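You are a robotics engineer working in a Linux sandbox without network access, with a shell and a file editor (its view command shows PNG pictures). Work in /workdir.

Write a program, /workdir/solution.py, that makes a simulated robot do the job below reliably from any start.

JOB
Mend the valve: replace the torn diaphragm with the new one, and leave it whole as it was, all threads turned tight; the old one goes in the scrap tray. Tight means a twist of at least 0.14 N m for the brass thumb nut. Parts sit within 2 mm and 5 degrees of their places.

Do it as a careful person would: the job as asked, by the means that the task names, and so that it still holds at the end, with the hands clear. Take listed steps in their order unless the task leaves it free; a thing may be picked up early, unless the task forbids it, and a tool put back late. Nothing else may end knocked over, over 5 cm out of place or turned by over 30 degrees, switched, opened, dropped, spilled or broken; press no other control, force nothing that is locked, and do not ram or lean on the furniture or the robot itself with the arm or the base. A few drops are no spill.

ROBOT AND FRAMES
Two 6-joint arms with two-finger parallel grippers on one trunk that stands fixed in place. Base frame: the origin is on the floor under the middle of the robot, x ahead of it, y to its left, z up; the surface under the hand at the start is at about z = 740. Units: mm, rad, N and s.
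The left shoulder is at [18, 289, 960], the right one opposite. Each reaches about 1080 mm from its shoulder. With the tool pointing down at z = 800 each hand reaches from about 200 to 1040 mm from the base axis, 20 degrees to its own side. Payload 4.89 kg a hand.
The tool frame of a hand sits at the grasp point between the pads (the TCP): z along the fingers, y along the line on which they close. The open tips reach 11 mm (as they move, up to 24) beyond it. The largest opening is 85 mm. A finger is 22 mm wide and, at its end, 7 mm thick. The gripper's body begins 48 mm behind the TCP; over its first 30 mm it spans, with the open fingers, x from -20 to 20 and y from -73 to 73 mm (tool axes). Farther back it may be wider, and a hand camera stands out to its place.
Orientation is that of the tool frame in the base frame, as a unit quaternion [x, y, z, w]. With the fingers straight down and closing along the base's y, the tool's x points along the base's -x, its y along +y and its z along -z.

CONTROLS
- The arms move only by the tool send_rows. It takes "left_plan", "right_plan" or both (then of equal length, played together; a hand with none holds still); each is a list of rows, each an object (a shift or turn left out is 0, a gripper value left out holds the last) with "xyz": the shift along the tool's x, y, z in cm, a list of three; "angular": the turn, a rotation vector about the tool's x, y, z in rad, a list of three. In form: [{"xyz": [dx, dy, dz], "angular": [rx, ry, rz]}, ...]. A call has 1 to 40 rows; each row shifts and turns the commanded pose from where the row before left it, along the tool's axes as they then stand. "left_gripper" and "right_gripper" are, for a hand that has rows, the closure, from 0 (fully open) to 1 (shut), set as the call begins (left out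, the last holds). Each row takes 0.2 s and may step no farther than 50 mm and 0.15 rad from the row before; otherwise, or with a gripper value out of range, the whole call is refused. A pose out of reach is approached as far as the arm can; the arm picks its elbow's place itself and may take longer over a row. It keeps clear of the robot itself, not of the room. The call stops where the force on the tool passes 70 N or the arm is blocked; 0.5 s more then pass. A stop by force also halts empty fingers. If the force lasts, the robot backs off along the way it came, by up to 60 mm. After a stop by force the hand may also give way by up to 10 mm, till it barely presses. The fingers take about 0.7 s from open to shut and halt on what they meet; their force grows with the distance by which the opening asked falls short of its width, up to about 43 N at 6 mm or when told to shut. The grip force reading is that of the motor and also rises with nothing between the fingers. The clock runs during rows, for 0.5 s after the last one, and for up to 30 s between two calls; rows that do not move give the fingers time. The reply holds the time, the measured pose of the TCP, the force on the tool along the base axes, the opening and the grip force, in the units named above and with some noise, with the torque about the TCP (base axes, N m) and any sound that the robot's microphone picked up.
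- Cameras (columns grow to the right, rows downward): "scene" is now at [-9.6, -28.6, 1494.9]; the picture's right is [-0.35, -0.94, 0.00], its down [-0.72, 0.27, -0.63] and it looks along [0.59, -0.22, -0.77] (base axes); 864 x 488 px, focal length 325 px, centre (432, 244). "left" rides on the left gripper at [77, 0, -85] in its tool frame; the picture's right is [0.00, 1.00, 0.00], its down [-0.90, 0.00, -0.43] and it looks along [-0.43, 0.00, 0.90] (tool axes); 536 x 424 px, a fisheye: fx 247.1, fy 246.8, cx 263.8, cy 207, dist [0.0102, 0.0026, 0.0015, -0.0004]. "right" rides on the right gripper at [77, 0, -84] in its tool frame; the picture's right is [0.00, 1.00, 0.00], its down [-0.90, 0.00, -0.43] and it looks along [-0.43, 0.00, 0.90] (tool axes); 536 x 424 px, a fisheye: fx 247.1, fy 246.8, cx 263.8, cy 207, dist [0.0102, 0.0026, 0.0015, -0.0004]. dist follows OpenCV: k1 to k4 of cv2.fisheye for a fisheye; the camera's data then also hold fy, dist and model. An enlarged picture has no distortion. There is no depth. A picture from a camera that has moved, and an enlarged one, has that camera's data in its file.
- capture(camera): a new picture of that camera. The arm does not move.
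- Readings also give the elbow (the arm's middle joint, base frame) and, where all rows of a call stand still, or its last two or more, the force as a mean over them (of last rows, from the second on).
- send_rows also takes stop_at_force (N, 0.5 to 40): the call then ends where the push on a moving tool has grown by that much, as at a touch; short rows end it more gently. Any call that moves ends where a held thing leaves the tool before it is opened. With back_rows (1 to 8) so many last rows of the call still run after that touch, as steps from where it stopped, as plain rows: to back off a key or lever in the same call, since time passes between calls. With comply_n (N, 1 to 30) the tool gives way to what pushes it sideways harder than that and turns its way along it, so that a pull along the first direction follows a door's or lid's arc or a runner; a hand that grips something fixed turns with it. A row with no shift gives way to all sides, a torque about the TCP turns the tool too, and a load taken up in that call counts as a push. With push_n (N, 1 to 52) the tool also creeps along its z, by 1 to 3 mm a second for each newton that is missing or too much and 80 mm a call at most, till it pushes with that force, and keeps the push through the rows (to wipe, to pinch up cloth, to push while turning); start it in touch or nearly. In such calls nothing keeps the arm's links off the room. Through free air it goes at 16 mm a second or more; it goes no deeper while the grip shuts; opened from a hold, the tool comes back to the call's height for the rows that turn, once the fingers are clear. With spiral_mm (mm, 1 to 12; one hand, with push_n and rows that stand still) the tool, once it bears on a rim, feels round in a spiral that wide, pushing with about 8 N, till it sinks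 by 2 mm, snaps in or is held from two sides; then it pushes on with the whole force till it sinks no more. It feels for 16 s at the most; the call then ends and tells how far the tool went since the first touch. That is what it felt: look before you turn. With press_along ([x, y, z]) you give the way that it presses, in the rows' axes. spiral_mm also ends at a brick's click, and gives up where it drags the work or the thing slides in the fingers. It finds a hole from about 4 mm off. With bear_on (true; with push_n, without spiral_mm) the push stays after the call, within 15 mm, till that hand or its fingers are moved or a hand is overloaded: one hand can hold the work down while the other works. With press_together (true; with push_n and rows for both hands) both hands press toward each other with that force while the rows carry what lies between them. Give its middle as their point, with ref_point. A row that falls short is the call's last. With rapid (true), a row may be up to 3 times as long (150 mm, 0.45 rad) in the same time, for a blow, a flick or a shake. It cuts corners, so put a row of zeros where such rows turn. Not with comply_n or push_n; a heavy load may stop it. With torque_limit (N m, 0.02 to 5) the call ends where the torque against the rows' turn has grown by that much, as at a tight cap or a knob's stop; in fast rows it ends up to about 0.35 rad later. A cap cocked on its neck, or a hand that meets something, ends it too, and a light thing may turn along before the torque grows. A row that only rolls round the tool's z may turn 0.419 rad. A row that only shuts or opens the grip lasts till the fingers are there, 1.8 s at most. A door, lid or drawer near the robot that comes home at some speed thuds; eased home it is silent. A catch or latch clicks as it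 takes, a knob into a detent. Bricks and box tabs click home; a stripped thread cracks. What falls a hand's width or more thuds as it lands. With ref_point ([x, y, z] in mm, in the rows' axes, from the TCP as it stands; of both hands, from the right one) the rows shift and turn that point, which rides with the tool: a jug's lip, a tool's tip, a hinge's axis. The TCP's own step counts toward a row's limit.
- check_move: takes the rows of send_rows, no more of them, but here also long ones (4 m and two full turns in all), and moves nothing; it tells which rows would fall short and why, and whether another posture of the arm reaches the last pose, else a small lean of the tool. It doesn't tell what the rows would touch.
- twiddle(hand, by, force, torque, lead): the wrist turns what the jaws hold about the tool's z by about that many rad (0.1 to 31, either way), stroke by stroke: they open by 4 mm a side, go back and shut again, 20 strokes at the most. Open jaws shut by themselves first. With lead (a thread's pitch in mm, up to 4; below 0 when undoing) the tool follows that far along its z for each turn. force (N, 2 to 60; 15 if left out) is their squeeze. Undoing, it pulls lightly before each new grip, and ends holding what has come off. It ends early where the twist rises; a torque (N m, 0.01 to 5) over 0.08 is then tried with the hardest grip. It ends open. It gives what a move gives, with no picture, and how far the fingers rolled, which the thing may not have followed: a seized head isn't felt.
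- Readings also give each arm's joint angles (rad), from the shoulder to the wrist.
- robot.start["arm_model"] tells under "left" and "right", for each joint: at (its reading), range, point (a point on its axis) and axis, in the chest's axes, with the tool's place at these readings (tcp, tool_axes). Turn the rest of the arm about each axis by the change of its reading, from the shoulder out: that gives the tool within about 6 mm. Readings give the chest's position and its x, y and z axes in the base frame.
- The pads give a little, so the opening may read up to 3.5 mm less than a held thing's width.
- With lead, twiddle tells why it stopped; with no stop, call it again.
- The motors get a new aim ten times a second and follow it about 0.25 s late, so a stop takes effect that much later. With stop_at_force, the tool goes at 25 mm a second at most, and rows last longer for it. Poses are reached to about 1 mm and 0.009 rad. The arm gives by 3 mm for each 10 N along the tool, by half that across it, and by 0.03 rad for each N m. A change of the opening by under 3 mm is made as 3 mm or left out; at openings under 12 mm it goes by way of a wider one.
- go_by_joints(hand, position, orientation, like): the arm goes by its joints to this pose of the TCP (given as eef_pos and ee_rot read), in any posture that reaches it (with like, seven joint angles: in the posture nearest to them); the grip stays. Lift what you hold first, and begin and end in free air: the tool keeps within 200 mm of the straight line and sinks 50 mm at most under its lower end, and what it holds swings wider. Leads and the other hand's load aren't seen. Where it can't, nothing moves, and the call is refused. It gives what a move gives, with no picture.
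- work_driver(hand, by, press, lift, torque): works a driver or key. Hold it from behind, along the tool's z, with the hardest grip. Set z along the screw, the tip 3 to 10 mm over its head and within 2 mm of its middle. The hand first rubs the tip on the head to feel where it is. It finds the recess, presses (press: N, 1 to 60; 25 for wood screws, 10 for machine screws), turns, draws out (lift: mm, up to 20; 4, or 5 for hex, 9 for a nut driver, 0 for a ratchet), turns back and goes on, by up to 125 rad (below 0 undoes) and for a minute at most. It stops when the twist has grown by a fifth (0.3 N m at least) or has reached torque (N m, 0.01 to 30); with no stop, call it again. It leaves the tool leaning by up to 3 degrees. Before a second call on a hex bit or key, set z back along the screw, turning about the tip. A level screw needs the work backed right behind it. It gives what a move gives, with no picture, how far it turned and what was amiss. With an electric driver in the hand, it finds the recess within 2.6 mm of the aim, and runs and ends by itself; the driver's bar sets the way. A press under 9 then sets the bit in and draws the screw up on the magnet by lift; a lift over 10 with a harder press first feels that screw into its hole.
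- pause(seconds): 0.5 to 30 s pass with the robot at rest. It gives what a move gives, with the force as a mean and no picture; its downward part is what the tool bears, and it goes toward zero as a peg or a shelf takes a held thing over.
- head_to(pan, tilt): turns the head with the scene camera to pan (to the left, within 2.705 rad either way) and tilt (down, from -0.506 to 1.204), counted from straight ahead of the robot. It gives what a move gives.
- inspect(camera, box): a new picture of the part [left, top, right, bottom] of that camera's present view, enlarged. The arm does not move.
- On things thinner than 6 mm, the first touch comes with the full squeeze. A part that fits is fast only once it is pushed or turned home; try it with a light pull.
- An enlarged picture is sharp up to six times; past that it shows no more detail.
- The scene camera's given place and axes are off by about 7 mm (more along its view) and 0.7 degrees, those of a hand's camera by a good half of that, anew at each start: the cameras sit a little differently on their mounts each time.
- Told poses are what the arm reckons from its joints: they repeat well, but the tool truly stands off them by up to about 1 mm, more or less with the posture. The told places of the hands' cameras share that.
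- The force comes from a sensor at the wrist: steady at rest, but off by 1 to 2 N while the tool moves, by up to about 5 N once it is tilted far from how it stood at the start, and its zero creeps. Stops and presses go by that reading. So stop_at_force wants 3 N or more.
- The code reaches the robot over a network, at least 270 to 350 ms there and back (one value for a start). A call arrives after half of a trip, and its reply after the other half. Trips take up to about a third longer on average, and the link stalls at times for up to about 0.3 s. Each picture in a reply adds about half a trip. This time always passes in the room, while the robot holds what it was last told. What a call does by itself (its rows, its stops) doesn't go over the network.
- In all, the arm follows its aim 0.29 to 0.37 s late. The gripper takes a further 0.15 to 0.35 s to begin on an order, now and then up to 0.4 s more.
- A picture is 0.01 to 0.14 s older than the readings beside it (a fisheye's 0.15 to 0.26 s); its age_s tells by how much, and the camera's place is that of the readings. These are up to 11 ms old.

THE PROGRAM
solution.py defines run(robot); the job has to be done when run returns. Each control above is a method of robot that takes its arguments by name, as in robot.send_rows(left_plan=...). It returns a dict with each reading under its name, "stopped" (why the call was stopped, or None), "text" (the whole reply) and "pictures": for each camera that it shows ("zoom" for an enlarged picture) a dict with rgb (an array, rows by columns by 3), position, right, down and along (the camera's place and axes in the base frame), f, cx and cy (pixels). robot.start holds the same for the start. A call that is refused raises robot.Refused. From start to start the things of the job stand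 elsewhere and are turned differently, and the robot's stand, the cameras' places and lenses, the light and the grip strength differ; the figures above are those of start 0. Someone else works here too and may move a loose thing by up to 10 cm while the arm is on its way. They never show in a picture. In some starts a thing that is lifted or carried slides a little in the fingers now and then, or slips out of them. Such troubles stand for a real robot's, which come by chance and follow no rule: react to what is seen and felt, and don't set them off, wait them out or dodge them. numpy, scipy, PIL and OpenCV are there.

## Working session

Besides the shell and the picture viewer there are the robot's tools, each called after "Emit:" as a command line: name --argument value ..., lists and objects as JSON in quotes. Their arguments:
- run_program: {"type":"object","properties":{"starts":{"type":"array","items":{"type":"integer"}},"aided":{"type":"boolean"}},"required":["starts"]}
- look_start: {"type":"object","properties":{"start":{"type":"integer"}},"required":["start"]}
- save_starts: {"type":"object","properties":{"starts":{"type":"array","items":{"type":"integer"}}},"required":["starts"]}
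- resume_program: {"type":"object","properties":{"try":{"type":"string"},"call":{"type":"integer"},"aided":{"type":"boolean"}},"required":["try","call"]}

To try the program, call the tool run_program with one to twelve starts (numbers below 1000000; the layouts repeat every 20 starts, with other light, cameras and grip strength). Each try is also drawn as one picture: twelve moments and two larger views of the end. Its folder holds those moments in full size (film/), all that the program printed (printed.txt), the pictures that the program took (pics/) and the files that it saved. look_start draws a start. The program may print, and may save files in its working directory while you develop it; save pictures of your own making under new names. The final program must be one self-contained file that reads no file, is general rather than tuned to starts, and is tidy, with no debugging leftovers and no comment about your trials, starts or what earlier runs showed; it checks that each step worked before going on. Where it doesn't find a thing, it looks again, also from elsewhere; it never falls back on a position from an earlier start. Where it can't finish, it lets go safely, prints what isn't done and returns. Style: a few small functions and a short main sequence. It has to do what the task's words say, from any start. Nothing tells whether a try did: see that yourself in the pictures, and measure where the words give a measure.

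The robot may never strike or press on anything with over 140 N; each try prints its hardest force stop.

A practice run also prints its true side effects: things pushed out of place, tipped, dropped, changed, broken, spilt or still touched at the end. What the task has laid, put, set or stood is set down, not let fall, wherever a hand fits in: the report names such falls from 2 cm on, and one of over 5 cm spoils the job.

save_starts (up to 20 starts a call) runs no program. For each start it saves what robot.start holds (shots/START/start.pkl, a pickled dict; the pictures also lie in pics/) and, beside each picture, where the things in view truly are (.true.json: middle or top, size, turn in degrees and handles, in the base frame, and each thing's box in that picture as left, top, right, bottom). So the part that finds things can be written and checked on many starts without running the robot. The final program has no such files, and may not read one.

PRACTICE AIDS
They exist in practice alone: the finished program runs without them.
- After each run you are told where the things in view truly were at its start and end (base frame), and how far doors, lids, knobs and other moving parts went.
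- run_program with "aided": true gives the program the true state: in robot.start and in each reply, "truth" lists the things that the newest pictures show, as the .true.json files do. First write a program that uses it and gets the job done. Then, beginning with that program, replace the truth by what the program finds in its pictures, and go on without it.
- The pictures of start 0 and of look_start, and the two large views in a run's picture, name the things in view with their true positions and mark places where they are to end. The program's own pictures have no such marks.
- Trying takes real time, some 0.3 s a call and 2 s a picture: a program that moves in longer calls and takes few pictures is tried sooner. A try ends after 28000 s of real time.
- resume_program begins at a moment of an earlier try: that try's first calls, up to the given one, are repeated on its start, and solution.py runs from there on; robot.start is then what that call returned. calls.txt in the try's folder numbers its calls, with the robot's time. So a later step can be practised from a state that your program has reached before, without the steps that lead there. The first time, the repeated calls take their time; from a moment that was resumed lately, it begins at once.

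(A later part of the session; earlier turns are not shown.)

View /workdir/pics/a.png

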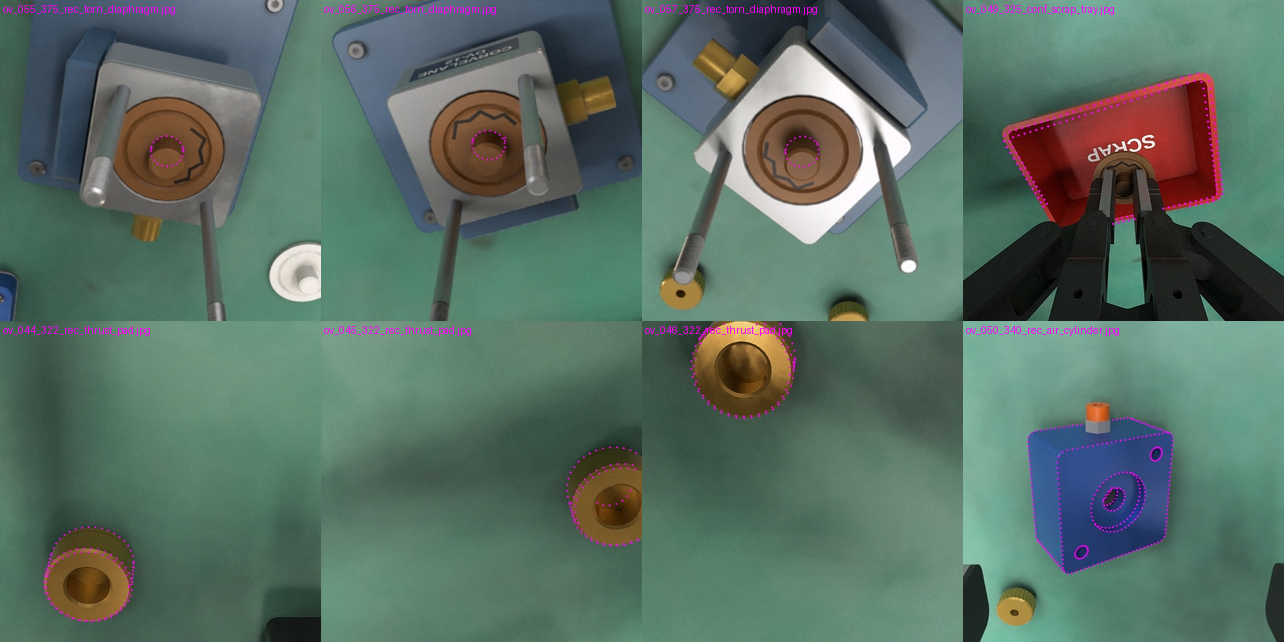

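```bash
cd /workdir && wc -l src/*.py && cat src/a_head.py src/b_shapes.py src/c_models.py
```

```text
   95 src/a_head.py
  131 src/b_shapes.py
  125 src/c_models.py
  204 src/d_vision.py
  144 src/e_arm.py
  283 src/f_cell.py
  384 src/g_handle.py
  100 src/h_job.py
 1466 total
"""Replace the diaphragm of the DV-12 dosing valve.

The hand cameras find each thing by fitting a model of it to their pictures. Every part is
looked at before it is gripped, in the hand before it is fitted, and after it is let go; one
that is missing or has slipped is searched for and picked up again.

Lengths are in mm, and poses are 4x4 matrices in the robot's base frame.
"""
from collections import namedtuple
from functools import lru_cache
from itertools import product

import cv2
import numpy as np
from scipy.optimize import least_squares
from scipy.spatial.transform import Rotation

BENCH = 740.0
UP = np.array([0.0, 0.0, 1.0])


class Trouble(Exception):
    """A step went wrong and may be tried again."""


class Stuck(Exception):
    """The job cannot go on."""


# ---------------------------------------------------------------- poses

def pose_at(place=(0, 0, 0), turn=(0, 0, 0)):
    """The pose with that origin, turned by that rotation vector."""
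    pose = np.eye(4)
    pose[:3, :3] = Rotation.from_rotvec(turn).as_matrix()
    pose[:3, 3] = place
    return pose


def turned(place, yaw=0.0, pitch=0.0, roll=0.0):
    pose = pose_at(place)
    pose[:3, :3] = Rotation.from_euler("ZYX", [yaw, pitch, roll]).as_matrix()
    return pose


def spun(pose, angle):
    return pose @ pose_at(turn=(0, 0, angle))


def shifted(pose, by):
    return pose_at(by) @ pose


def carried(pose, points):
    """Points of the pose's own frame, in the frame that the pose is given in."""
    return np.asarray(points, float) @ pose[:3, :3].T + pose[:3, 3]


def local(pose, points):
    return (np.asarray(points, float) - pose[:3, 3]) @ pose[:3, :3]


def nudged(pose, step, axes, pivot):
    """The pose shifted by step[:3] and turned about its point pivot by step[3:], along the axes."""
    out = pose_at(turn=axes @ step[3:]) @ pose
    return shifted(out, carried(pose, pivot) - carried(out, pivot) + axes @ step[:3])


def yaw_of(pose):
    return np.arctan2(pose[1, 0] - pose[0, 1], pose[0, 0] + pose[1, 1])


def tilt_of(pose):
    return np.arccos(np.clip(pose[2, 2], -1, 1))


def wrapped(angle):
    return (angle + np.pi) % (2 * np.pi) - np.pi


def gap(a, b):
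    """The level distance between two places."""
    return np.hypot(a[0] - b[0], a[1] - b[1])


def lattice(halves, step):
    """Points at that spacing in a box round the origin."""
    ticks = [np.arange(-round(half / step), round(half / step) + 1) * step for half in halves]
    return np.stack(np.meshgrid(*ticks), -1).reshape(-1, 3)


def circle(count):
    return np.arange(count) * 2 * np.pi / count


# ---------------------------------------------------------------- shapes

# An upright prism with rounded corners. Its colour is a name, None if unknown, or HOLE
# for a cut-out. The edges of one that is not edged are not looked for in pictures.
Prism = namedtuple("Prism", "half_x half_y corner low high colour x y edged", defaults=(0, 0, True))
HOLE = "hole"


def disc(diameter, low, high, colour, x=0, y=0, edged=True):
    return Prism(diameter / 2, diameter / 2, diameter / 2, low, high, colour, x, y, edged)


def bevelled(prism, by):
    """The prism with its rims broken, as a narrower one and a shorter one."""
    return [prism._replace(half_x=prism.half_x - by, half_y=prism.half_y - by, corner=prism.corner - by),
            prism._replace(low=prism.low + by, high=prism.high - by)]


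def prism_distance(prism, points, longer=0.0):
    dx = np.abs(points[..., 0] - prism.x) - prism.half_x + prism.corner
    dy = np.abs(points[..., 1] - prism.y) - prism.half_y + prism.corner
    side = np.hypot(np.maximum(dx, 0), np.maximum(dy, 0)) + np.minimum(np.maximum(dx, dy), 0)
    end = np.maximum(prism.low - points[..., 2], points[..., 2] - prism.high)
    return np.maximum(side - prism.corner, end - longer)


def outline(prism):
    """Points about evenly spread round a prism, and the outward normals there."""
    inset = np.array([prism.half_x, prism.half_y]) - prism.corner
    arcs = []
    for quarter, signs in zip(circle(4), [(1, 1), (-1, 1), (-1, -1), (1, -1)]):
        angles = quarter + np.linspace(0, np.pi / 2, 12)
        arcs.append(prism.corner * np.c_[np.cos(angles), np.sin(angles)] + inset * signs)
    ring = np.vstack(arcs + [arcs[0][:1]]) + [prism.x, prism.y]
    run = np.r_[0, np.cumsum(np.linalg.norm(np.diff(ring, axis=0), axis=1))]
    ticks = np.linspace(0, run[-1], int(np.clip(run[-1] / 2, 20, 100)), endpoint=False)
    points = np.c_[np.interp(ticks, run, ring[:, 0]), np.interp(ticks, run, ring[:, 1])]
    along = np.roll(points, -1, 0) - np.roll(points, 1, 0)
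    along /= np.linalg.norm(along, axis=1, keepdims=True)
    return points, np.c_[along[:, 1], -along[:, 0]]


def at_height(points, z):
    return np.c_[points, np.broadcast_to(z, len(points))]


def filling(prism, step):
    """Points that fill a prism, its faces included."""
    spans = [(prism.x - prism.half_x, prism.x + prism.half_x),
             (prism.y - prism.half_y, prism.y + prism.half_y), (prism.low, prism.high)]
    ticks = [np.linspace(a, b, int(np.ceil((b - a) / step)) + 1) for a, b in spans]
    points = np.stack(np.meshgrid(*ticks), -1).reshape(-1, 3)
    return points[prism_distance(prism, points) < 0.2 * step]


class Shape:
    """A rigid thing made of prisms."""

    def __init__(self, *prisms):
        self.prisms = prisms
        self.solids = [p for p in prisms if p.colour != HOLE]
        self.holes = [p for p in prisms if p.colour == HOLE]
        self.rings = [(p, *outline(p)) for p in prisms]
        self.rims = [(p, np.vstack([at_height(ring, p.low), at_height(ring, p.high)]))
                     for p, ring, _ in self.rings if p.colour != HOLE]
        self.hull = np.vstack([rim for _, rim in self.rims])
        faces = [z for p in self.solids if p.colour for z in (p.low, p.high)]
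        self.middle = (min(faces) + max(faces)) / 2 * UP
        self.radius = np.linalg.norm(self.hull - self.middle, axis=1).max()

    def distance(self, points):
        far = np.min([prism_distance(p, points) for p in self.solids], axis=0)
        for hole in self.holes:
            far = np.maximum(far, -prism_distance(hole, points, longer=0.5))
        return far

    def edges(self, eye):
        """Points on the rims and on the side contours as seen from eye, with their directions."""
        points, ways = [], []
        for p, ring, normal in self.rings:
            if not p.edged:
                continue
            for z in (p.low, p.high):
                points.append(at_height(ring, z))
                ways.append(at_height(normal[:, ::-1] * [-1, 1], 0))
            facing = np.einsum("ij,ij->i", eye[:2] - ring, normal) > 0
            for k in np.flatnonzero((facing != np.roll(facing, 1)) & (p.colour != HOLE)):
                heights = np.arange(p.low + 1, p.high - 0.5, 2)
                points.append(at_height(np.tile(ring[k], (len(heights), 1)), heights))
                ways.append(np.tile(UP, (len(heights), 1)))
        return np.vstack(points), np.vstack(ways)

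    @lru_cache(None)
    def core(self):
        """Points well inside the thing."""
        points = np.vstack([filling(p, self.radius / 12) for p in self.solids])
        return points[self.distance(points) < -1]

    @lru_cache(None)
    def skin(self):
        """Points on the bare faces, and the name of the colour at each."""
        found, colours = [], []
        for p, ring, normal in self.rings:
            if p.colour in (HOLE, None):
                continue
            ring, normal, centre = ring[::4], normal[::4], np.array([p.x, p.y])
            faces = [(at_height(ring, (p.low + p.high) / 2), at_height(normal, 0))]
            for (z, outward), share in product([(p.low, -UP), (p.high, UP)], (0.4, 0.65, 0.88)):
                faces.append((at_height(centre + (ring - centre) * share, z), outward))
            for points, outward in faces:
                bare = (self.distance(points + 0.3 * outward) > 0) & (self.distance(points - 0.3 * outward) < 0)
                found.append(points[bare])
                colours += [p.colour] * bare.sum()
        return np.vstack(found), np.array(colours)


def in_sight(eye, points, bodies):
    """Which points no body (shape, pose) hides from the eye."""
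    length = np.linalg.norm(eye - points, axis=1, keepdims=True)
    way = (eye - points) / length
    steps = np.minimum(np.r_[0.6, 1.2, 2:12:2, 12:60:4, 60:170:7], length)
    trail = points[:, None] + steps[..., None] * way[:, None]
    free = np.ones(len(points), bool)
    for shape, pose in bodies:
        aside = np.linalg.norm(np.cross(carried(pose, shape.middle) - points, way), axis=1)
        near = free & (aside < shape.radius)
        if near.any():
            free[near] = shape.distance(local(pose, trail[near])).min(axis=1) > -0.15
    return free


# ---------------------------------------------------------------- the things of the job

# A way to hold a part: the point between the pads, the part's width there, how far the tips
# reach past that point, and the directions in which the jaws may close (all in its own frame).
Grip = namedtuple("Grip", "point width depth ways")
STUDS = [(-19, 19), (19, -19)]
STUD_TOP, THREAD_PITCH = 140, 0.8
TRAY_FLOOR = 4
ROUND = circle(24)


class Thing:
    """Something on the bench. stance is how it stands on its spot; its pose is None while unknown."""

    def __init__(self, name, colour, *prisms, stance=np.eye(4)):
        self.name, self.colour, self.shape, self.stance = name, colour, Shape(*prisms), stance
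        self.pose, self.last_place, self.round = None, None, False

    @property
    def place(self):
        return carried(self.pose, self.shape.middle)

    def lose(self):
        """Its pose is no longer trusted; the search for it will begin where it was."""
        if self.pose is not None:
            self.last_place, self.pose = self.place, None


class Part(Thing):
    """A loose part of the valve, with its seat there and the turns in which it fits.

    On its way down it first meets the valve entry mm above its seat, and stops rest mm above it.
    """

    def __init__(self, name, colour, seat, entry, spins, grips, *prisms, rest=0):
        super().__init__(name, colour, *prisms)
        self.seat, self.entry, self.rest, self.spins, self.grips = pose_at(seat), entry, rest, spins, grips
        self.round = spins is ROUND


def block(high, colour):
    return Prism(28, 28, 4, 0, high, colour)


def stud_holes(diameter, high):
    return [disc(diameter, 0, high, HOLE, x, y) for x, y in STUDS]


def diaphragm(name, colour):
    grips = [Grip((0, 0, 10), 12, 5, ROUND), Grip((0, 0, 1.5), 40, 5, ROUND)]
    return Part(name, colour, (0, 0, 67), 3, ROUND, grips, disc(40, 0, 3, colour), disc(11.6, 3, 13.7, colour))


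def thumb_nut(name, x, y):
    return Part(name, "brass", (x, y, 132), 3, ROUND, [Grip((0, 0, 10), 22, 7, ROUND)],
                *bevelled(disc(21.6, 5, 15, "brass"), 0.65), disc(12, 0, 5, "brass"), disc(5.2, 0, 15, HOLE), rest=5)


class Kit:
    """The valve, its parts, and what else stands on the bench."""

    def __init__(self):
        self.valve = Thing(
            "valve", "slate", Prism(60, 60, 6, 0, 8, "slate"), Prism(28, 28, 4, 42, 70, "grey"),
            disc(42, 67, 70, HOLE), Prism(5, 24, 1, 8, 66, "slate", 33, 0, False),
            Prism(7, 10, 3, 49, 64, "brass", 0, 38, False), *(disc(5, 70, STUD_TOP, "grey", x, y) for x, y in STUDS))
        self.tray = Thing("scrap tray", "red", Prism(50, 70, 8, 34.5, 35, "red"), Prism(46, 66, 4, 34.6, 35, HOLE),
                          Prism(46, 66, 6, 0, 34.5, "red", edged=False), Prism(40, 60, 4, 0, TRAY_FLOOR + 0.2, "red", edged=False),
                          Prism(43, 63, 4, TRAY_FLOOR + 0.6, 150, HOLE, edged=False))
        self.rest = Thing("piston rest", "blue", Prism(30, 45, 4, 0, 12, "blue"))
        self.leaflet = Thing("leaflet", "white", Prism(152, 210, 1, -1, 0, "white"),
                             Prism(152, 210, 1, -150, -1, None, edged=False), stance=turned((0, 0, 133), 0, -np.pi / 3))
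        self.old, self.new = diaphragm("torn diaphragm", "brass"), diaphragm("new diaphragm", "white")
        self.pad = Part("thrust pad", "brass", (0, 0, 70), 11, ROUND, [Grip((0, 0, 8), 26, 5, ROUND)],
                        *bevelled(disc(26, 0, 14, "brass"), 0.8), disc(13, 0, 10, HOLE))
        self.guide = Part("guide plate", "white", (0, 0, 70), 70, circle(2), [Grip((0, 0, 7), 56, 4, circle(4))],
                          *bevelled(block(12, "white"), 0.7), *stud_holes(6.8, 12), disc(28, 0, 12, HOLE))
        beside_port = [Grip((x, 0, 15), 56, 7, circle(2) + np.pi / 2) for x in (-20, 20)]
        self.cylinder = Part("air cylinder", "blue", (0, 0, 82), 58, circle(1), [Grip((0, 0, 15), 56, 11, circle(2))] + beside_port,
                             block(30, "blue"), Prism(5, 5.5, 1, 13, 23, "red", 0, -33.5, False), *stud_holes(6.2, 30),
                             disc(34, 10, 30, HOLE), disc(11, 4, 10, HOLE), disc(28, 0, 4, HOLE))
        self.piston = Part("piston", "grey", (0, 0, 84), 18, ROUND, [Grip((0, 0, 37), 12, 5, ROUND)],
                           disc(10, 0, 10, "grey"), disc(33, 10, 19, "grey"), disc(12, 19, 42, "grey"))
        self.sleeve = Part("stroke sleeve", "red", (0, 0, 103), 23, ROUND, [Grip((0, 0, 15), 22, 4, ROUND)],
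                           disc(22, 0, 19, "red"), disc(13, 0, 19, HOLE))
        self.cover = Part("cover", "dark", (0, 0, 112), 28, circle(2), [Grip((0, 0, 10), 56, 7, circle(4))],
                          block(20, "dark"), disc(12, 20, 20.5, "brass"), *stud_holes(6.2, 20), disc(24, 0, 15, HOLE))
        self.nuts = [thumb_nut(f"{which} thumb nut", x, y) for which, (x, y) in zip(("front", "back"), STUDS)]
        self.stack = [self.old, self.pad, self.guide, self.cylinder, self.piston, self.sleeve, self.cover, *self.nuts]
        self.things = [self.valve, self.tray, self.rest, self.leaflet, self.new, *self.stack]
        self.reversible = [self.guide, self.sleeve]
        self.riders = [self.piston, self.sleeve]  # they stay in the cylinder when it is taken off
        self.shunned = []                         # places on the bench that proved not to be free

    def whole_valve(self):
        """The assembled valve as one thing."""
        prisms = list(self.valve.shape.solids[:4])
        for part in [self.guide, self.cylinder, self.cover, *self.nuts]:
            x, y, z = part.seat[:3, 3]
            kept = part.shape.prisms if part in self.nuts else part.shape.solids
            prisms += [p._replace(x=p.x + x, y=p.y + y, low=p.low + z, high=p.high + z) for p in kept]
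        return Thing("valve", "slate", *prisms)

    def seat(self, part):
        return self.valve.pose @ part.seat

    def bodies(self, *but):
        for rider in self.riders:
            carrier = self.cylinder.pose
            rider.pose = None if carrier is None else carrier @ np.linalg.inv(self.cylinder.seat) @ rider.seat
        return [(thing.shape, thing.pose) for thing in self.things if thing.pose is not None and thing not in but]

    def room(self, places, *but):
        """How far each place is from the nearest known thing, up to 100 mm."""
        room = np.full(len(places), 100.0)
        for shape, pose in self.bodies(*but):
            near = np.linalg.norm(places - carried(pose, shape.middle), axis=1) < shape.radius + 100
            room[near] = np.minimum(room[near], shape.distance(local(pose, places[near])))
        return room

    def air(self, places, *but):
        """The same, with the bench."""
        return np.minimum(self.room(places, *but), places[:, 2] - BENCH)
```

```bash
cd /workdir && cat src/d_vision.py src/e_arm.py
```

```text
# ---------------------------------------------------------------- pictures

def colour_masks(image):
    """For each colour's name, where the image shows it; brightness counts from the green bench's."""
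    r, g, b = image.transpose(2, 0, 1)
    most, least = image.max(axis=2), image.min(axis=2)
    green = (g > 1.06 * r) & (g > 0.99 * b) & (g > 45)
    level = np.median(g[green]) if green.mean() > 0.02 else 150
    masks = {
        "green": green,
        "blue": (b > 1.45 * r) & (b > 1.1 * g),
        "slate": (b > 1.1 * r) & (b > 1.02 * g),
        "brass": (r > 1.45 * b) & (g > 0.5 * r) & (g < 1.08 * r) & (r > 30),
        "red": (r > 1.7 * g) & (r > 40),
        "white": (r > 0.9 * g) & (b > 0.62 * r) & (g > 0.6 * level),
        "grey": (most - least < 0.2 * most) & (most > 0.5 * level),
        "burnt": least > 235,
        "dark": (most < 0.75 * level) & (most - least < 0.3 * most + 10),
    }
    return {name: mask.astype(np.float32) for name, mask in masks.items()}


def camera_pose(picture):
    axes = Rotation.from_matrix(np.c_[picture["right"], picture["down"], picture["along"]])
    return pose_at(picture["position"], axes.as_rotvec())


class View:
    """A picture with its camera's geometry; mount corrects the told pose of the camera."""

    def __init__(self, picture, mount, hand):
        self.picture, self.hand = picture, hand
        self.pose = camera_pose(picture) @ mount
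        self.image = cv2.GaussianBlur(picture["rgb"].astype(np.float32), (0, 0), 0.8)
        self.size = np.array(self.image.shape[1::-1])
        self.masks = colour_masks(self.image)

    def project(self, points, camera=None):
        pic = self.picture
        seen = local(self.pose if camera is None else camera, points)
        if "dist" in pic:
            aside = np.hypot(seen[..., 0], seen[..., 1]) + 1e-9
            angle = np.arctan2(aside, seen[..., 2])
            scale = angle * np.polyval([*pic["dist"][::-1], 1], np.minimum(angle, 1.6) ** 2) / aside
        else:
            scale = 1 / np.maximum(seen[..., 2], 1.0)
        return seen[..., :2] * scale[..., None] * [pic["f"], pic.get("fy", pic["f"])] + [pic["cx"], pic["cy"]]

    def shows(self, places, bodies=()):
        pixels = self.project(places)
        shown = np.all((pixels > 4) & (pixels < self.size - 5), axis=-1)
        shown[shown] = in_sight(self.pose[:3, 3], places[shown], [*bodies, self.hand])
        return shown

    def density(self, place):
        """Pixels to the mm at that place."""
        return np.linalg.norm(self.project(place + self.pose[:3, 0]) - self.project(place))

    def edge_field(self, blur):
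        """At each pixel the edge's doubled direction as a complex number, of length 1 if it is clear."""
        image = cv2.GaussianBlur(np.sqrt(self.image + 20), (0, 0), blur)
        down, right = np.gradient(image, axis=(0, 1))
        slope = (right + 1j * down) * blur
        return (slope ** 2).sum(axis=2) / ((np.abs(slope) ** 2).sum(axis=2) + 0.1)


def sample(image, pixels):
    flat = pixels.reshape(-1, 2).astype(np.float32)
    padded = np.resize(flat, (-(-len(flat) // 1024), 1024, 2))
    values = cv2.remap(image, padded, None, cv2.INTER_LINEAR, borderMode=cv2.BORDER_CONSTANT)
    return values.reshape(-1, *image.shape[2:])[:len(flat)].reshape(*pixels.shape[:-1], *image.shape[2:])


def seen_edges(view, shape, pose, others, stride=1):
    """The shape's edge points that the view shows, their pixels and the normals there."""
    points, ways = (found[::stride] for found in shape.edges(local(pose, view.pose[:3, 3])))
    shown = view.shows(carried(pose, points), [(shape, pose), *others])
    points, ways = points[shown], ways[shown]
    pixels = view.project(carried(pose, points))
    along = view.project(carried(pose, points + 0.1 * ways)) - pixels
    along /= np.linalg.norm(along, axis=1, keepdims=True) + 1e-9
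    return points, pixels, along[:, ::-1] * [1, -1]


def colour_match(view, shape, pose, others, offsets=np.zeros((1, 3))):
    """For each offset of the shape, the share of its visible skin that has its colour."""
    points, colours = shape.skin()
    places = carried(pose, points)
    shown = view.shows(places, [(shape, pose), *others])
    total = np.zeros(len(offsets))
    for colour in set(colours[shown]):
        pixels = view.project(places[shown & (colours == colour)] + offsets[:, None])
        total += sample(np.maximum(view.masks[colour], 0.6 * view.masks["burnt"]), pixels).sum(axis=1)
    return total / max(shown.sum(), 1)


def search(views, shape, poses, offsets, step, others):
    """Try each pose at each offset; gives each pose at its best offset, the best matches first."""
    place = carried(poses[0], shape.middle)
    fields = [view.edge_field(max(0.8, 0.5 * step * view.density(place))) for view in views]
    fields = [np.dstack([field.real, field.imag]).astype(np.float32) for field in fields]
    found = []
    for pose in poses:
        score = np.zeros(len(offsets))
        for view, field in zip(views, fields):
            points, _, normals = seen_edges(view, shape, pose, others, stride=2)
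            if len(points):
                doubled = np.c_[normals[:, 0] ** 2 - normals[:, 1] ** 2, 2 * normals.prod(axis=1)]
                seen = sample(field, view.project(carried(pose, points) + offsets[:, None]))
                score += np.einsum("ijk,jk->i", seen, doubled) / (len(points) + 5)
            score += 0.7 * colour_match(view, shape, pose, others, offsets)
        found.append((score.max(), shifted(pose, offsets[score.argmax()])))
    return [pose for _, pose in sorted(found, key=lambda pair: -pair[0])]


def find_edges(view, pixels, normals, reach):
    """For each pixel the offset along its normal of the best edge within reach, and its strength."""
    ticks = np.arange(-np.ceil(reach) - 2, np.ceil(reach) + 3)
    along = normals[:, ::-1] * [1, -1]
    line = pixels[:, None] + ticks[:, None] * normals[:, None]
    profile = np.mean([sample(view.image, line + k * along[:, None]) for k in (-3, -1.5, 0, 1.5, 3)], axis=0)
    slope = np.linalg.norm(np.diff(np.sqrt(profile + 20) * 20, axis=1), axis=2)
    middle = ticks[1:-2] + 0.5
    before, here, after = slope[:, :-2], slope[:, 1:-1], slope[:, 2:]
    worth = np.sqrt(here) * ((here >= before) & (here > after)) * np.exp(-(middle / reach) ** 2)
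    best = (np.arange(len(pixels)), worth.argmax(axis=1))
    fine = 0.5 * (before - after)[best] / np.minimum((before - 2 * here + after)[best], -1e-6)
    return middle[best[1]] + np.clip(fine, -0.5, 0.5), here[best] * (worth[best] > 0)


def match_edges(view, shape, pose, others, reach):
    """Pair the shape's edge points with edges of the picture that lie within reach (mm)."""
    points, pixels, normals = seen_edges(view, shape, pose, others)
    if len(points) < 8:
        return points[:0], normals[:0], np.zeros(0), np.zeros(0)
    span = max(2.0, reach * view.density(carried(pose, shape.middle)))
    offset, strength = find_edges(view, pixels, normals, span)
    weight = np.clip(strength / 6 - 0.15, 0, 1) / (0.25 * span)
    return points, normals, np.einsum("ij,ij->i", pixels, normals) + offset, weight


def align(views, shape, pose, others, slack, reach, axes=np.eye(3), mount_slack=(0,) * 6, seen_at=None):
    """Fit a shape's edges to the pictures, searching within reach (mm) and then ever nearer.

    slack tells how far the pose may be off along and about the axes (0: not at all), and
    mount_slack the same of the camera's mount. seen_at gives a pose for each view where the
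    views disagree at first. Returns the pose and the change of the mount.
    """
    spread = np.r_[slack, mount_slack].astype(float)
    cameras = [view.pose for view in views]

    def unpack(values):
        step = np.zeros(12)
        step[spread > 0] = values * spread[spread > 0]
        return nudged(pose, step[:6], axes, shape.middle), pose_at(step[6:9], step[9:])

    def misfit(values, matches, robust):
        now, change = unpack(values)
        rows = [values]
        for view, camera, (points, normals, goal, weight) in zip(views, cameras, matches):
            pixels = view.project(carried(now, points), camera @ change)
            error = weight * (np.einsum("ij,ij->i", pixels, normals) - goal)
            if robust:
                error = np.sign(error) * np.sqrt(np.log1p(error ** 2))
            rows.append(error * np.sqrt(60 / (len(error) + 30)))
        return np.concatenate(rows)

    values, now, change = np.zeros(np.count_nonzero(spread)), pose, np.eye(4)
    for reach in np.geomspace(reach, min(reach, 0.45), 5):
        matches = [match_edges(view, shape, at, others, reach) for view, at in zip(views, seen_at or [now] * len(views))]
        values = least_squares(misfit, values, args=(matches, not seen_at), max_nfev=12).x
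        now, change, seen_at = *unpack(values), None
        for view, camera in zip(views, cameras):
            view.pose = camera @ change
    return now, change


def agreement(views, shape, pose, others):
    """How well the pictures bear out the shape's edges and its colours there, each from 0 to 1."""
    edges, colours = [], []
    for view in views:
        _, pixels, normals = seen_edges(view, shape, pose, others)
        if len(pixels) >= 15:
            near = max(1.3, 0.5 * view.density(carried(pose, shape.middle)))
            offset, strength = find_edges(view, pixels, normals, 1.5 * near)
            edges += list((np.abs(offset) < near) * np.clip(strength / 2.5 - 0.6, 0, 1))
            colours.append(colour_match(view, shape, pose, others)[0])
    return (np.mean(edges), np.mean(colours)) if colours else (0.0, 0.0)


def votes(view, colour, size, places, known):
    """For each place: +1 if the view shows an unexplained patch of that colour and radius, -1 if the bench."""
    mask = view.masks[colour].copy()
    for shape, pose in [*known, view.hand]:
        for prism, rim in shape.rims:
            if prism.colour == colour or (prism.colour and prism.half_y > 100) or shape is view.hand[0]:
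                hull = cv2.convexHull(view.project(carried(pose, rim)).astype(np.int32))
                cv2.fillConvexPoly(mask, hull, 0)
                cv2.polylines(mask, [hull], True, 0, 3)
    size *= view.picture["f"] / (view.pose[2, 3] - BENCH)
    vote = cv2.GaussianBlur(mask - view.masks["green"], (0, 0), 0.1 * size + 0.7) - cv2.GaussianBlur(mask, (0, 0), 2 * size)
    return sample(vote, view.project(places))


# ---------------------------------------------------------------- the arms

DOWN = np.diag([-1.0, 1.0, -1.0, 1.0])
LEANS = np.radians([-45, 60])  # how far a hand near the bench may pitch, camera down and camera up
WRIST_RANGE = 2.98
FULL_OPENING = 85.0


def tool_at(place, yaw, pitch=0.0, roll=0.0):
    """A pose of the tool; without pitch and roll its fingers point straight down."""
    return turned(place, yaw, pitch, roll) @ DOWN


def tip_reach(opening):
    """How far the finger tips reach beyond the TCP."""
    return np.sqrt(57.15 ** 2 - (opening / 2 - 6.2) ** 2) - 33.1


@lru_cache(None)
def hand_model(opening):
    """The fingers as the camera sees them, points that fill the whole hand, and the room each needs."""
    tip, half = tip_reach(opening), opening / 2
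    pads, links = [], [Prism(20, 65 + opening / 10, 2, -95, -58, "dark")]
    for side in (-1, 1):
        pads += [Prism(11, 3.5, 1, tip - 37.5, tip, "dark", 0, side * (half + 3.5)),
                 Prism(7, 3, 1, tip - 37.5, tip - 7, "dark", 0, side * (half + 10))]
        links += [Prism(14, 15, 2, tip - 62, tip - 35, "dark", 0, side * (half + 15)),
                  Prism(15, 26 - half / 8, 2, -58, -40, "dark", 0, side * (37 + 0.4 * half))]
    body = [disc(78, -205, -95, "dark"), Prism(10, 14, 2, -126, -85, "dark", -45), Prism(33, 17, 2, -125, -86, "dark", 67)]
    points, room = [], []
    for prisms, step, margin in ((pads, 4, 1.0), (links, 7, 2.0), (body, 13, 7.0)):
        points.append(np.vstack([filling(prism, step) for prism in prisms]))
        room.append(np.full(len(points[-1]), margin))
    return Shape(*pads, *links), np.vstack(points), np.concatenate(room)


class Arm:
    """One arm with its hand and camera. load is the part that it holds, and hold that part's pose in the tool."""

    def __init__(self, robot, name):
        self.robot, self.name, self.side = robot, name, 1 if name == "left" else -1
        self.base = np.add(robot.start["chest position"], robot.start["arm_model"][name]["point"][0])
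        self.home = tool_at((400, 500 * self.side, 1150), 0)
        self.mount = np.eye(4)
        self.load, self.hold, self.width = None, None, None
        self.note(robot.start)
        self.tool_from_camera = np.linalg.inv(camera_pose(robot.start["pictures"][name])) @ self.pose

    def note(self, reply):
        """Take in a reply's readings, and tell of a part that has left the fingers."""
        self.pose = pose_at(reply[f"{self.name}_eef_pos"], Rotation.from_quat(reply[f"{self.name}_ee_rot"]).as_rotvec())
        self.force = np.array(reply.get(f"{self.name}_mean force", reply[f"{self.name}_contact_force"]))
        self.opening, self.stopped = reply[f"{self.name}_opening"], reply["stopped"]
        if self.load and (self.opening < self.width - 4.5 or "left the tool" in (self.stopped or "")):
            part, self.load = self.load, None
            part.last_place = carried(self.pose @ self.hold, part.shape.middle)
            raise Trouble(f"the {part.name} slipped out of the fingers")

    def grasp(self, hold):
        """Note the load's pose in the tool; the jaws have centred it."""
        self.hold = shifted(hold, (0, -carried(hold, self.load.shape.middle)[1], 0))

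    def heading(self, tool):
        """The way that the arm points when the tool is there; the wrist's range is centred on it."""
        x, y, _ = carried(tool, (0, 0, -242)) - self.base
        return np.arctan2(y, x) + self.side * np.arcsin(min(1, 133 / np.hypot(x, y)))

    def coordinates(self, tool):
        """Place, yaw, pitch and roll of a tool pose, the yaw as the wrist gets there."""
        yaw, pitch, roll = Rotation.from_matrix((tool @ DOWN)[:3, :3]).as_euler("ZYX")
        heading = self.heading(tool)
        return np.r_[tool[:3, 3], heading + wrapped(yaw - heading), pitch, roll]

    def wrist_angle(self, tool):
        return self.coordinates(tool)[3] - self.heading(tool)

    def joints(self, tool):
        """Places along the wrist and the forearm."""
        heading = self.heading(tool)
        across = np.array([-np.sin(heading), np.cos(heading), 0])
        link = np.cross(across, tool[:3, 2])
        wrist = carried(tool, (0, 0, -242))
        knee = wrist + 100 * link / np.linalg.norm(link)
        end = knee + 133 * self.side * across
        return np.array([end, wrist, knee, end + 0.15 * (self.base - end), end + 0.3 * (self.base - end)])

    def reaches(self, tool):
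        span = np.linalg.norm(self.joints(tool)[0] - self.base)
        return 220 < span < 802 and abs(self.wrist_angle(tool)) < WRIST_RANGE - 0.35 * tilt_of(tool @ DOWN)

    def between(self, start, goal, step, turn):
        """The poses on the way from start to goal, at most that step and turn apart."""
        a, b = self.coordinates(start), self.coordinates(goal)
        count = max(1, np.linalg.norm((b - a)[:3]) / step, np.linalg.norm((b - a)[3:]) / turn)
        return [tool_at(now[:3], *now[3:]) for now in np.linspace(a, b, int(np.ceil(count)) + 1)[1:]]

    def send(self, rows, opening=None, **options):
        if opening is not None:
            options[f"{self.name}_gripper"] = float(np.clip(1 - opening / FULL_OPENING, 0, 1))
        self.note(self.robot.send_rows(**{f"{self.name}_plan": rows}, **options))

    def move(self, *goals, step=40.0, **options):
        """Go through the goals in straight lines. False if the hand met something on the way."""
        poses = [self.pose]
        for goal in goals:
            poses += self.between(poses[-1], goal, step, 0.12)
        steps = [np.linalg.inv(a) @ b for a, b in zip(poses, poses[1:])]
        rows = [{"xyz": (s[:3, 3] / 10).tolist(), "angular": Rotation.from_matrix(s[:3, :3]).as_rotvec().tolist()} for s in steps]
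        for first in range(0, len(rows), 40):
            self.send(rows[first:first + 40], **options)
            if self.stopped:
                return False
        return True

    def jaws(self, opening):
        self.send([{}], opening)

    def let_go(self, opening):
        if self.load:
            self.load.pose, self.load = self.pose @ self.hold, None
        self.jaws(opening)

    def twist(self, angle, lead=THREAD_PITCH, **options):
        """Turn the hand about its own axis, clockwise from above, following the thread."""
        count = int(np.ceil(abs(angle) / 0.41))
        advance = lead * angle / (2 * np.pi)
        self.send([{"xyz": [0, 0, advance / 10 / count], "angular": [0, 0, angle / count]}] * count, **options)

    def view(self, picture):
        self.pose = camera_pose(picture) @ self.tool_from_camera
        return View(picture, self.mount, (hand_model(round(self.opening))[0], self.pose))

    def look(self):
        return self.view(self.robot.capture(camera=self.name)["pictures"][self.name])

    def look_at(self, place, radius):
        """An enlarged picture of the ball round that place."""
        whole = self.look()
        half = int(np.clip(radius * whole.density(place), 45, 200))
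        column, row = np.clip(whole.project(place), half, whole.size - half).astype(int).tolist()
        box = [column - half, row - half, column + half, row + half]
        return self.view(self.robot.inspect(camera=self.name, box=box)["pictures"]["zoom"])
```

```bash
cd /workdir && cat src/f_cell.py
```

```text
# ---------------------------------------------------------------- getting about

class Cell:
    """The two arms and what is known of the bench."""

    def __init__(self, robot):
        self.arms = [Arm(robot, "left"), Arm(robot, "right")]
        self.kit = Kit()


def is_free(kit, arm, tool, opening, *but, margin=0.0):
    """Whether the arm reaches that pose and touches neither the bench nor a known thing there."""
    if not arm.reaches(tool):
        return False
    _, points, needed = hand_model(round(opening))
    places = np.vstack([carried(tool, points), arm.joints(tool)])
    needed = np.r_[needed, np.full(5, 60.0)] + margin
    return np.all(places[:, 2] - BENCH > needed) and np.all(kit.room(places, *but) > needed)


def load_is_free(kit, arm, tool, margin):
    if not arm.load:
        return True
    return kit.air(carried(tool @ arm.hold, np.vstack([arm.load.shape.hull, arm.load.shape.skin()[0]]))).min() > margin


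def at_least(tool, height):
    return shifted(tool, max(0.0, height - tool[2, 3]) * UP)


def travel(cell, arm, goal, opening=None):
    """Go to the goal by the lowest way that is clear, with the other arm out of the way."""
    for other in cell.arms:
        if other is not arm and gap(other.pose[:3, 3], other.home[:3, 3]) > 20:
            if not other.move(at_least(other.pose, 1000), other.home):
                raise Trouble(f"the {other.name} arm met something")
    openings = {round(arm.opening), round(opening or arm.opening)}
    for height in np.arange(min(arm.pose[2, 3], goal[2, 3]), 1150, 12):
        rise, fall = at_least(arm.pose, height), at_least(goal, height)
        way = [rise, fall] + arm.between(rise, fall, 12, 0.15)
        if all(load_is_free(cell.kit, arm, tool, 7) and is_free(cell.kit, arm, tool, width, margin=10)
               for tool in way for width in openings):
            break
    else:
        rise, fall = at_least(arm.pose, 1000), at_least(goal, 1000)
    step = 20 if arm.load else 40
    risen = rise[2, 3] < arm.pose[2, 3] + 1 or arm.move(rise, step=step)
    if not (risen and arm.move(fall, step=step, opening=opening) and arm.move(goal, step=step)):
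        raise Trouble(f"the {arm.name} arm met something")
    if np.linalg.norm(arm.pose[:3, 3] - goal[:3, 3]) > 5:
        raise Trouble(f"the {arm.name} arm fell short")


def viewpoint(cell, arm, place, wrist, pitch=0.0, height=55.0):
    """The lowest free pose of the hand over the place or a little short of it; None if there is none."""
    homeward = (arm.base - place) * (1, 1, 0) / gap(arm.base, place)
    for short, more in product(range(0, 130, 20), range(0, 200, 15)):
        tool = tool_at(place + short * homeward, arm.heading(tool_at(place, 0)) + wrist, pitch) @ pose_at((0, 0, -height - more))
        if is_free(cell.kit, arm, tool, FULL_OPENING, margin=12):
            return tool
    return None


# ---------------------------------------------------------------- finding things

STANDING = (3, 3, 0, 0, 0, 0.1)
ANYHOW = (3, 3, 3, 0.15, 0.15, 0.15)


def is_borne_out(edges, colours=1.0):
    return edges > 0.8 or (edges > 0.6 and colours > 0.4)


def is_apart(kit, thing, pose):
    """Whether the thing at that pose leaves the other things their places."""
    core = carried(pose, thing.shape.core())
    return np.sum(kit.room(core, thing) < -0.5) <= 0.15 * len(core)


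def calibrate(cell, arm, thing):
    """Find how the camera really sits on the hand, from pictures of one standing thing from all sides."""
    shape, views, seen_at = thing.shape, [], []
    top = carried(thing.pose, (0, 0, shape.hull[:, 2].max()))
    others = []
    for wrist, pitch, aside in ((0, 0, -25), (0, 0.35, 25), (1.9, 0, 0), (-1.9, 0, 0), (-1.0, -0.25, 0)):
        tool = viewpoint(cell, arm, top + (0, aside, 0), wrist, pitch)
        if tool is None:
            continue
        travel(cell, arm, tool, FULL_OPENING)
        views.append(arm.look_at(top - 15 * UP, min(shape.radius, 45) + 18))
        poses = [spun(thing.pose, angle) for angle in np.radians([-8, -4, 0, 4, 8])]
        best = search(views[-1:], shape, poses, lattice((20, 20, 0), 2), 2, others)[0]
        seen_at.append(align(views[-1:], shape, best, others, (3, 3, 3, 0, 0, 0.05), 2)[0])
    if len(views) >= 3:
        start = turned((*np.mean(seen_at, axis=0)[:2, 3], thing.pose[2, 3]), yaw_of(seen_at[0]))
        pose, change = align(views, shape, start, others, (8, 8, 1, 0, 0, 0.05), 1.2,
                             mount_slack=(5, 5, 5, 0.01, 0.01, 0.01), seen_at=seen_at)
        if is_borne_out(*agreement(views, shape, pose, others)):
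            thing.pose, arm.mount = pose, arm.mount @ change
            return
    raise Trouble(f"the {arm.name} camera could not be set up on the {thing.name}")


def lookouts(cell, centre):
    """Wide pictures of the bench from one side after another, first near the centre and then farther off."""
    ring = [(-50, 0, 0), (0, 130, -1.2), (0, -130, 1.6), (70, 0, -2.6), (-120, 260, -0.6), (-120, -260, 1.0), (-180, 0, 0)]
    arm = cell.arms[0]
    for x, y, wrist in ring:
        place = np.array([centre[0] + x, centre[1] + y, BENCH])
        tool = viewpoint(cell, arm, place, wrist, height=330 if cell.kit.leaflet.pose is None else 220)
        if tool is not None:
            travel(cell, arm, tool, FULL_OPENING)
            yield arm.look()


def likely_places(kit, thing, views, centre, heights, tried):
    """The places that the views favour for the thing, the best first, but for those already tried."""
    plane = lattice((330, 480, 0), 5) + (*centre[:2], BENCH)
    places = np.vstack([plane + height * UP for height in heights])
    size = min(thing.shape.radius, 150)
    score = sum(votes(view, thing.colour, size, places, kit.bodies(thing)) for view in views)
    places, score = places[score > 0.25], score[score > 0.25]
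    room = kit.room(places, thing)
    score -= 9 * (room < 2) + 0.02 * np.maximum(np.minimum(room, places[:, 2] - BENCH) - heights[0], 0)
    score -= 0.001 * np.linalg.norm((places - centre)[:, :2], axis=1)
    for _ in range(3):
        for place in tried:
            score[np.linalg.norm(places - place, axis=1) < max(size, 20)] = 0
        if score.max(initial=0) <= 0.25:
            return
        best = places[score.argmax()]
        near = np.linalg.norm(places - best, axis=1) < thing.shape.radius
        tried.append(np.average(places[near], axis=0, weights=np.maximum(score[near] - 0.5 * score.max(), 0)))
        yield tried[-1]


def recognise_standing(kit, thing, views, places):
    """The pose of a large thing that stands on the bench near one of the places, if the views bear it out."""
    shape, others = thing.shape, kit.bodies(thing)
    step = 4 if shape.radius < 120 else 10
    found, most = None, 0.9
    for place in places:
        poses = [turned((*place[:2], BENCH), yaw) @ thing.stance for yaw in circle(36)]
        for pose in search(views, shape, poses, lattice((14 * step, 14 * step, 0), step), step, others)[:4]:
            pose = align(views, shape, pose, others, (8, 8, 0, 0, 0, 0.1), 2 * step)[0]
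            edges, colours = agreement(views, shape, pose, others)
            if edges > 0.33 and edges + colours > most and is_apart(kit, thing, pose):
                found, most = pose, edges + colours
        if most > 1.3:
            break
    return found


def find_standing(cell, things, centre):
    """Find large things that stand on the bench, looking from ever more sides."""
    views = []
    for view in lookouts(cell, centre):
        views.append(view)
        for thing in things:
            if thing.pose is None and len(views) > 1:
                places = likely_places(cell.kit, thing, views, centre, [thing.stance[2, 3] + 10], [])
                thing.pose = recognise_standing(cell.kit, thing, views, places)
        if all(thing.pose is not None for thing in things):
            return


def close_looks(cell, arm, place, radius, wrists):
    views = []
    for wrist in wrists:
        tool = viewpoint(cell, arm, place + 0.5 * radius * UP, wrist, height=60)
        if tool is not None:
            travel(cell, arm, tool, FULL_OPENING)
            views.append(arm.look_at(place, radius + 14))
    return views


def orientations(part):
    """Turns that between them come near to every way in which the part may lie."""
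    for tilt in np.radians([0, 22, 45, 68, 90, 112, 135, 158, 180]):
        for yaw in circle(max(1, round(18 * np.sin(tilt)))):
            for spin in [0] if part.round else circle(24)[:6]:
                yield spun(turned((0, 0, 0), yaw, tilt), spin)


def candidate_places(kit, part, views, place, step):
    """The places near the given one that best suit the part's colour, and where something bears it."""
    places = place + lattice((30, 30, 24), step)
    air = kit.air(places, part)
    places = places[(places[:, 2] > BENCH + 1) & (air < part.shape.radius + step)]
    score = -0.004 * np.linalg.norm(places - place, axis=1)
    for view in views:
        blur = 0.4 * part.shape.radius * view.density(place)
        score += sample(cv2.GaussianBlur(view.masks[part.colour] - view.masks["green"], (0, 0), blur), view.project(places))
    return places[np.argsort(-score)[:400]]


def recognise_part(kit, part, views, place):
    """The pose of a part that lies in any way near the place, if the views bear it out."""
    shape, others = part.shape, kit.bodies(part)
    step = shape.radius / 7
    places = candidate_places(kit, part, views, place, step)
    poses = [shifted(pose, places[0] - carried(pose, shape.middle)) for pose in orientations(part)]
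    best = search(views, shape, poses, places - places[0], step, others)[:8]

    def merit(pose):
        air = kit.air(carried(pose, shape.hull), part).min()
        return sum(agreement(views, shape, pose, others)) - 0.05 * max(abs(air) - 1.5, 0) - (not is_apart(kit, part, pose))

    def flipped(pose):
        return nudged(pose, np.r_[0, 0, 0, 1, -1, 0] * np.pi / np.sqrt(2), pose[:3, :3], shape.middle)

    pose = max((align(views, shape, pose, others, ANYHOW, 1.5 * step)[0] for pose in best), key=merit)
    twins = [spun(twin, spin) for twin in (pose, flipped(pose)) for spin in ([0] if part.round else circle(4))]
    pose = max((align(views, shape, twin, others, ANYHOW, 1.0)[0] for twin in twins), key=merit)
    if part in kit.reversible and tilt_of(pose) > np.pi / 2:
        pose = flipped(pose)
    return pose if is_apart(kit, part, pose) and is_borne_out(*agreement(views, shape, pose, others)) else None


def beneath(kit, part, place):
    """Where the part comes to rest if it falls straight down from the place."""
    column = place - np.arange(0, 500, 2)[:, None] * UP
    return column[np.argmax(kit.air(column, part) < part.shape.middle[2] + 3)]


def leads(cell, part):
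    """Places where the part may lie: under where it was last, where wide pictures suggest, and its seat."""
    kit, views, tried = cell.kit, [], []
    if part.last_place is not None:
        yield beneath(kit, part, part.last_place)
    heights = np.arange(0.6 * part.shape.middle[2] + 3, 160, 8)
    for view in lookouts(cell, kit.valve.place):
        views.append(view)
        if len(views) > 1:
            yield from likely_places(kit, part, views, kit.valve.place, heights, tried)
        if len(views) == 2:
            yield carried(kit.seat(part), part.shape.middle)


def find_part(cell, part):
    """Search the bench and the valve for a part."""
    for place in leads(cell, part):
        arm = next((arm for arm in cell.arms if gap(arm.base, place) < 930), cell.arms[0])
        views = close_looks(cell, arm, place, part.shape.radius + 16, (2.1, 0, -2.1))
        part.pose = recognise_part(cell.kit, part, views, place) if len(views) > 1 else None
        if part.pose is not None:
            return
    raise Stuck(f"the {part.name} is nowhere to be seen")


def confirm(kit, part, views):
    """Whether the views show the part about where it is thought to be; its pose is then made exact."""
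    shape, others = part.shape, kit.bodies(part)
    poses = [nudged(part.pose, np.r_[0, 0, 0, 0, 0, yaw], np.eye(3), shape.middle) for yaw in ([0] if part.round else [0, -0.1, 0.1])]
    best = search(views, shape, poses, lattice((5, 5, 0), 1), 1, others)[0]
    slack = (2, 2, 0, 0, 0, 0.05) if len(views) == 1 else (2, 2, 2, 0.05, 0.05, 0.05)
    pose = align(views, shape, best, others, slack, 1.0)[0]
    if is_borne_out(*agreement(views, shape, pose, others)):
        part.pose = pose
    else:
        part.lose()
    return part.pose is not None


def is_there(kit, arm, thing):
    return confirm(kit, thing, [arm.look_at(thing.place, thing.shape.radius + 12)])


def check_hold(arm):
    """Measure how the part lies between the fingers now. False if it cannot be made out."""
    shape = arm.load.shape
    views = [arm.look_at(carried(arm.pose @ arm.hold, shape.middle), shape.radius + 8)]
    axes, thought = arm.pose[:3, :3], arm.pose @ arm.hold
    for span, pitches in ((1, [0]), (10, np.radians(np.arange(-40, 41, 5)))):
        poses = [nudged(thought, np.r_[0, 0, 0, 0, pitch, 0], axes, shape.middle) for pitch in pitches]
        best = search(views, shape, poses, lattice((span, 0, span), 1) @ axes.T, 1, [])[0]
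        pose = align(views, shape, best, [], (1.5, 0.3, 0.7, 0, 0.03, 0.005), 1.0, axes)[0]
        if is_borne_out(agreement(views, shape, pose, [])[0]):
            arm.grasp(np.linalg.inv(arm.pose) @ pose)
            return True
    return False
```

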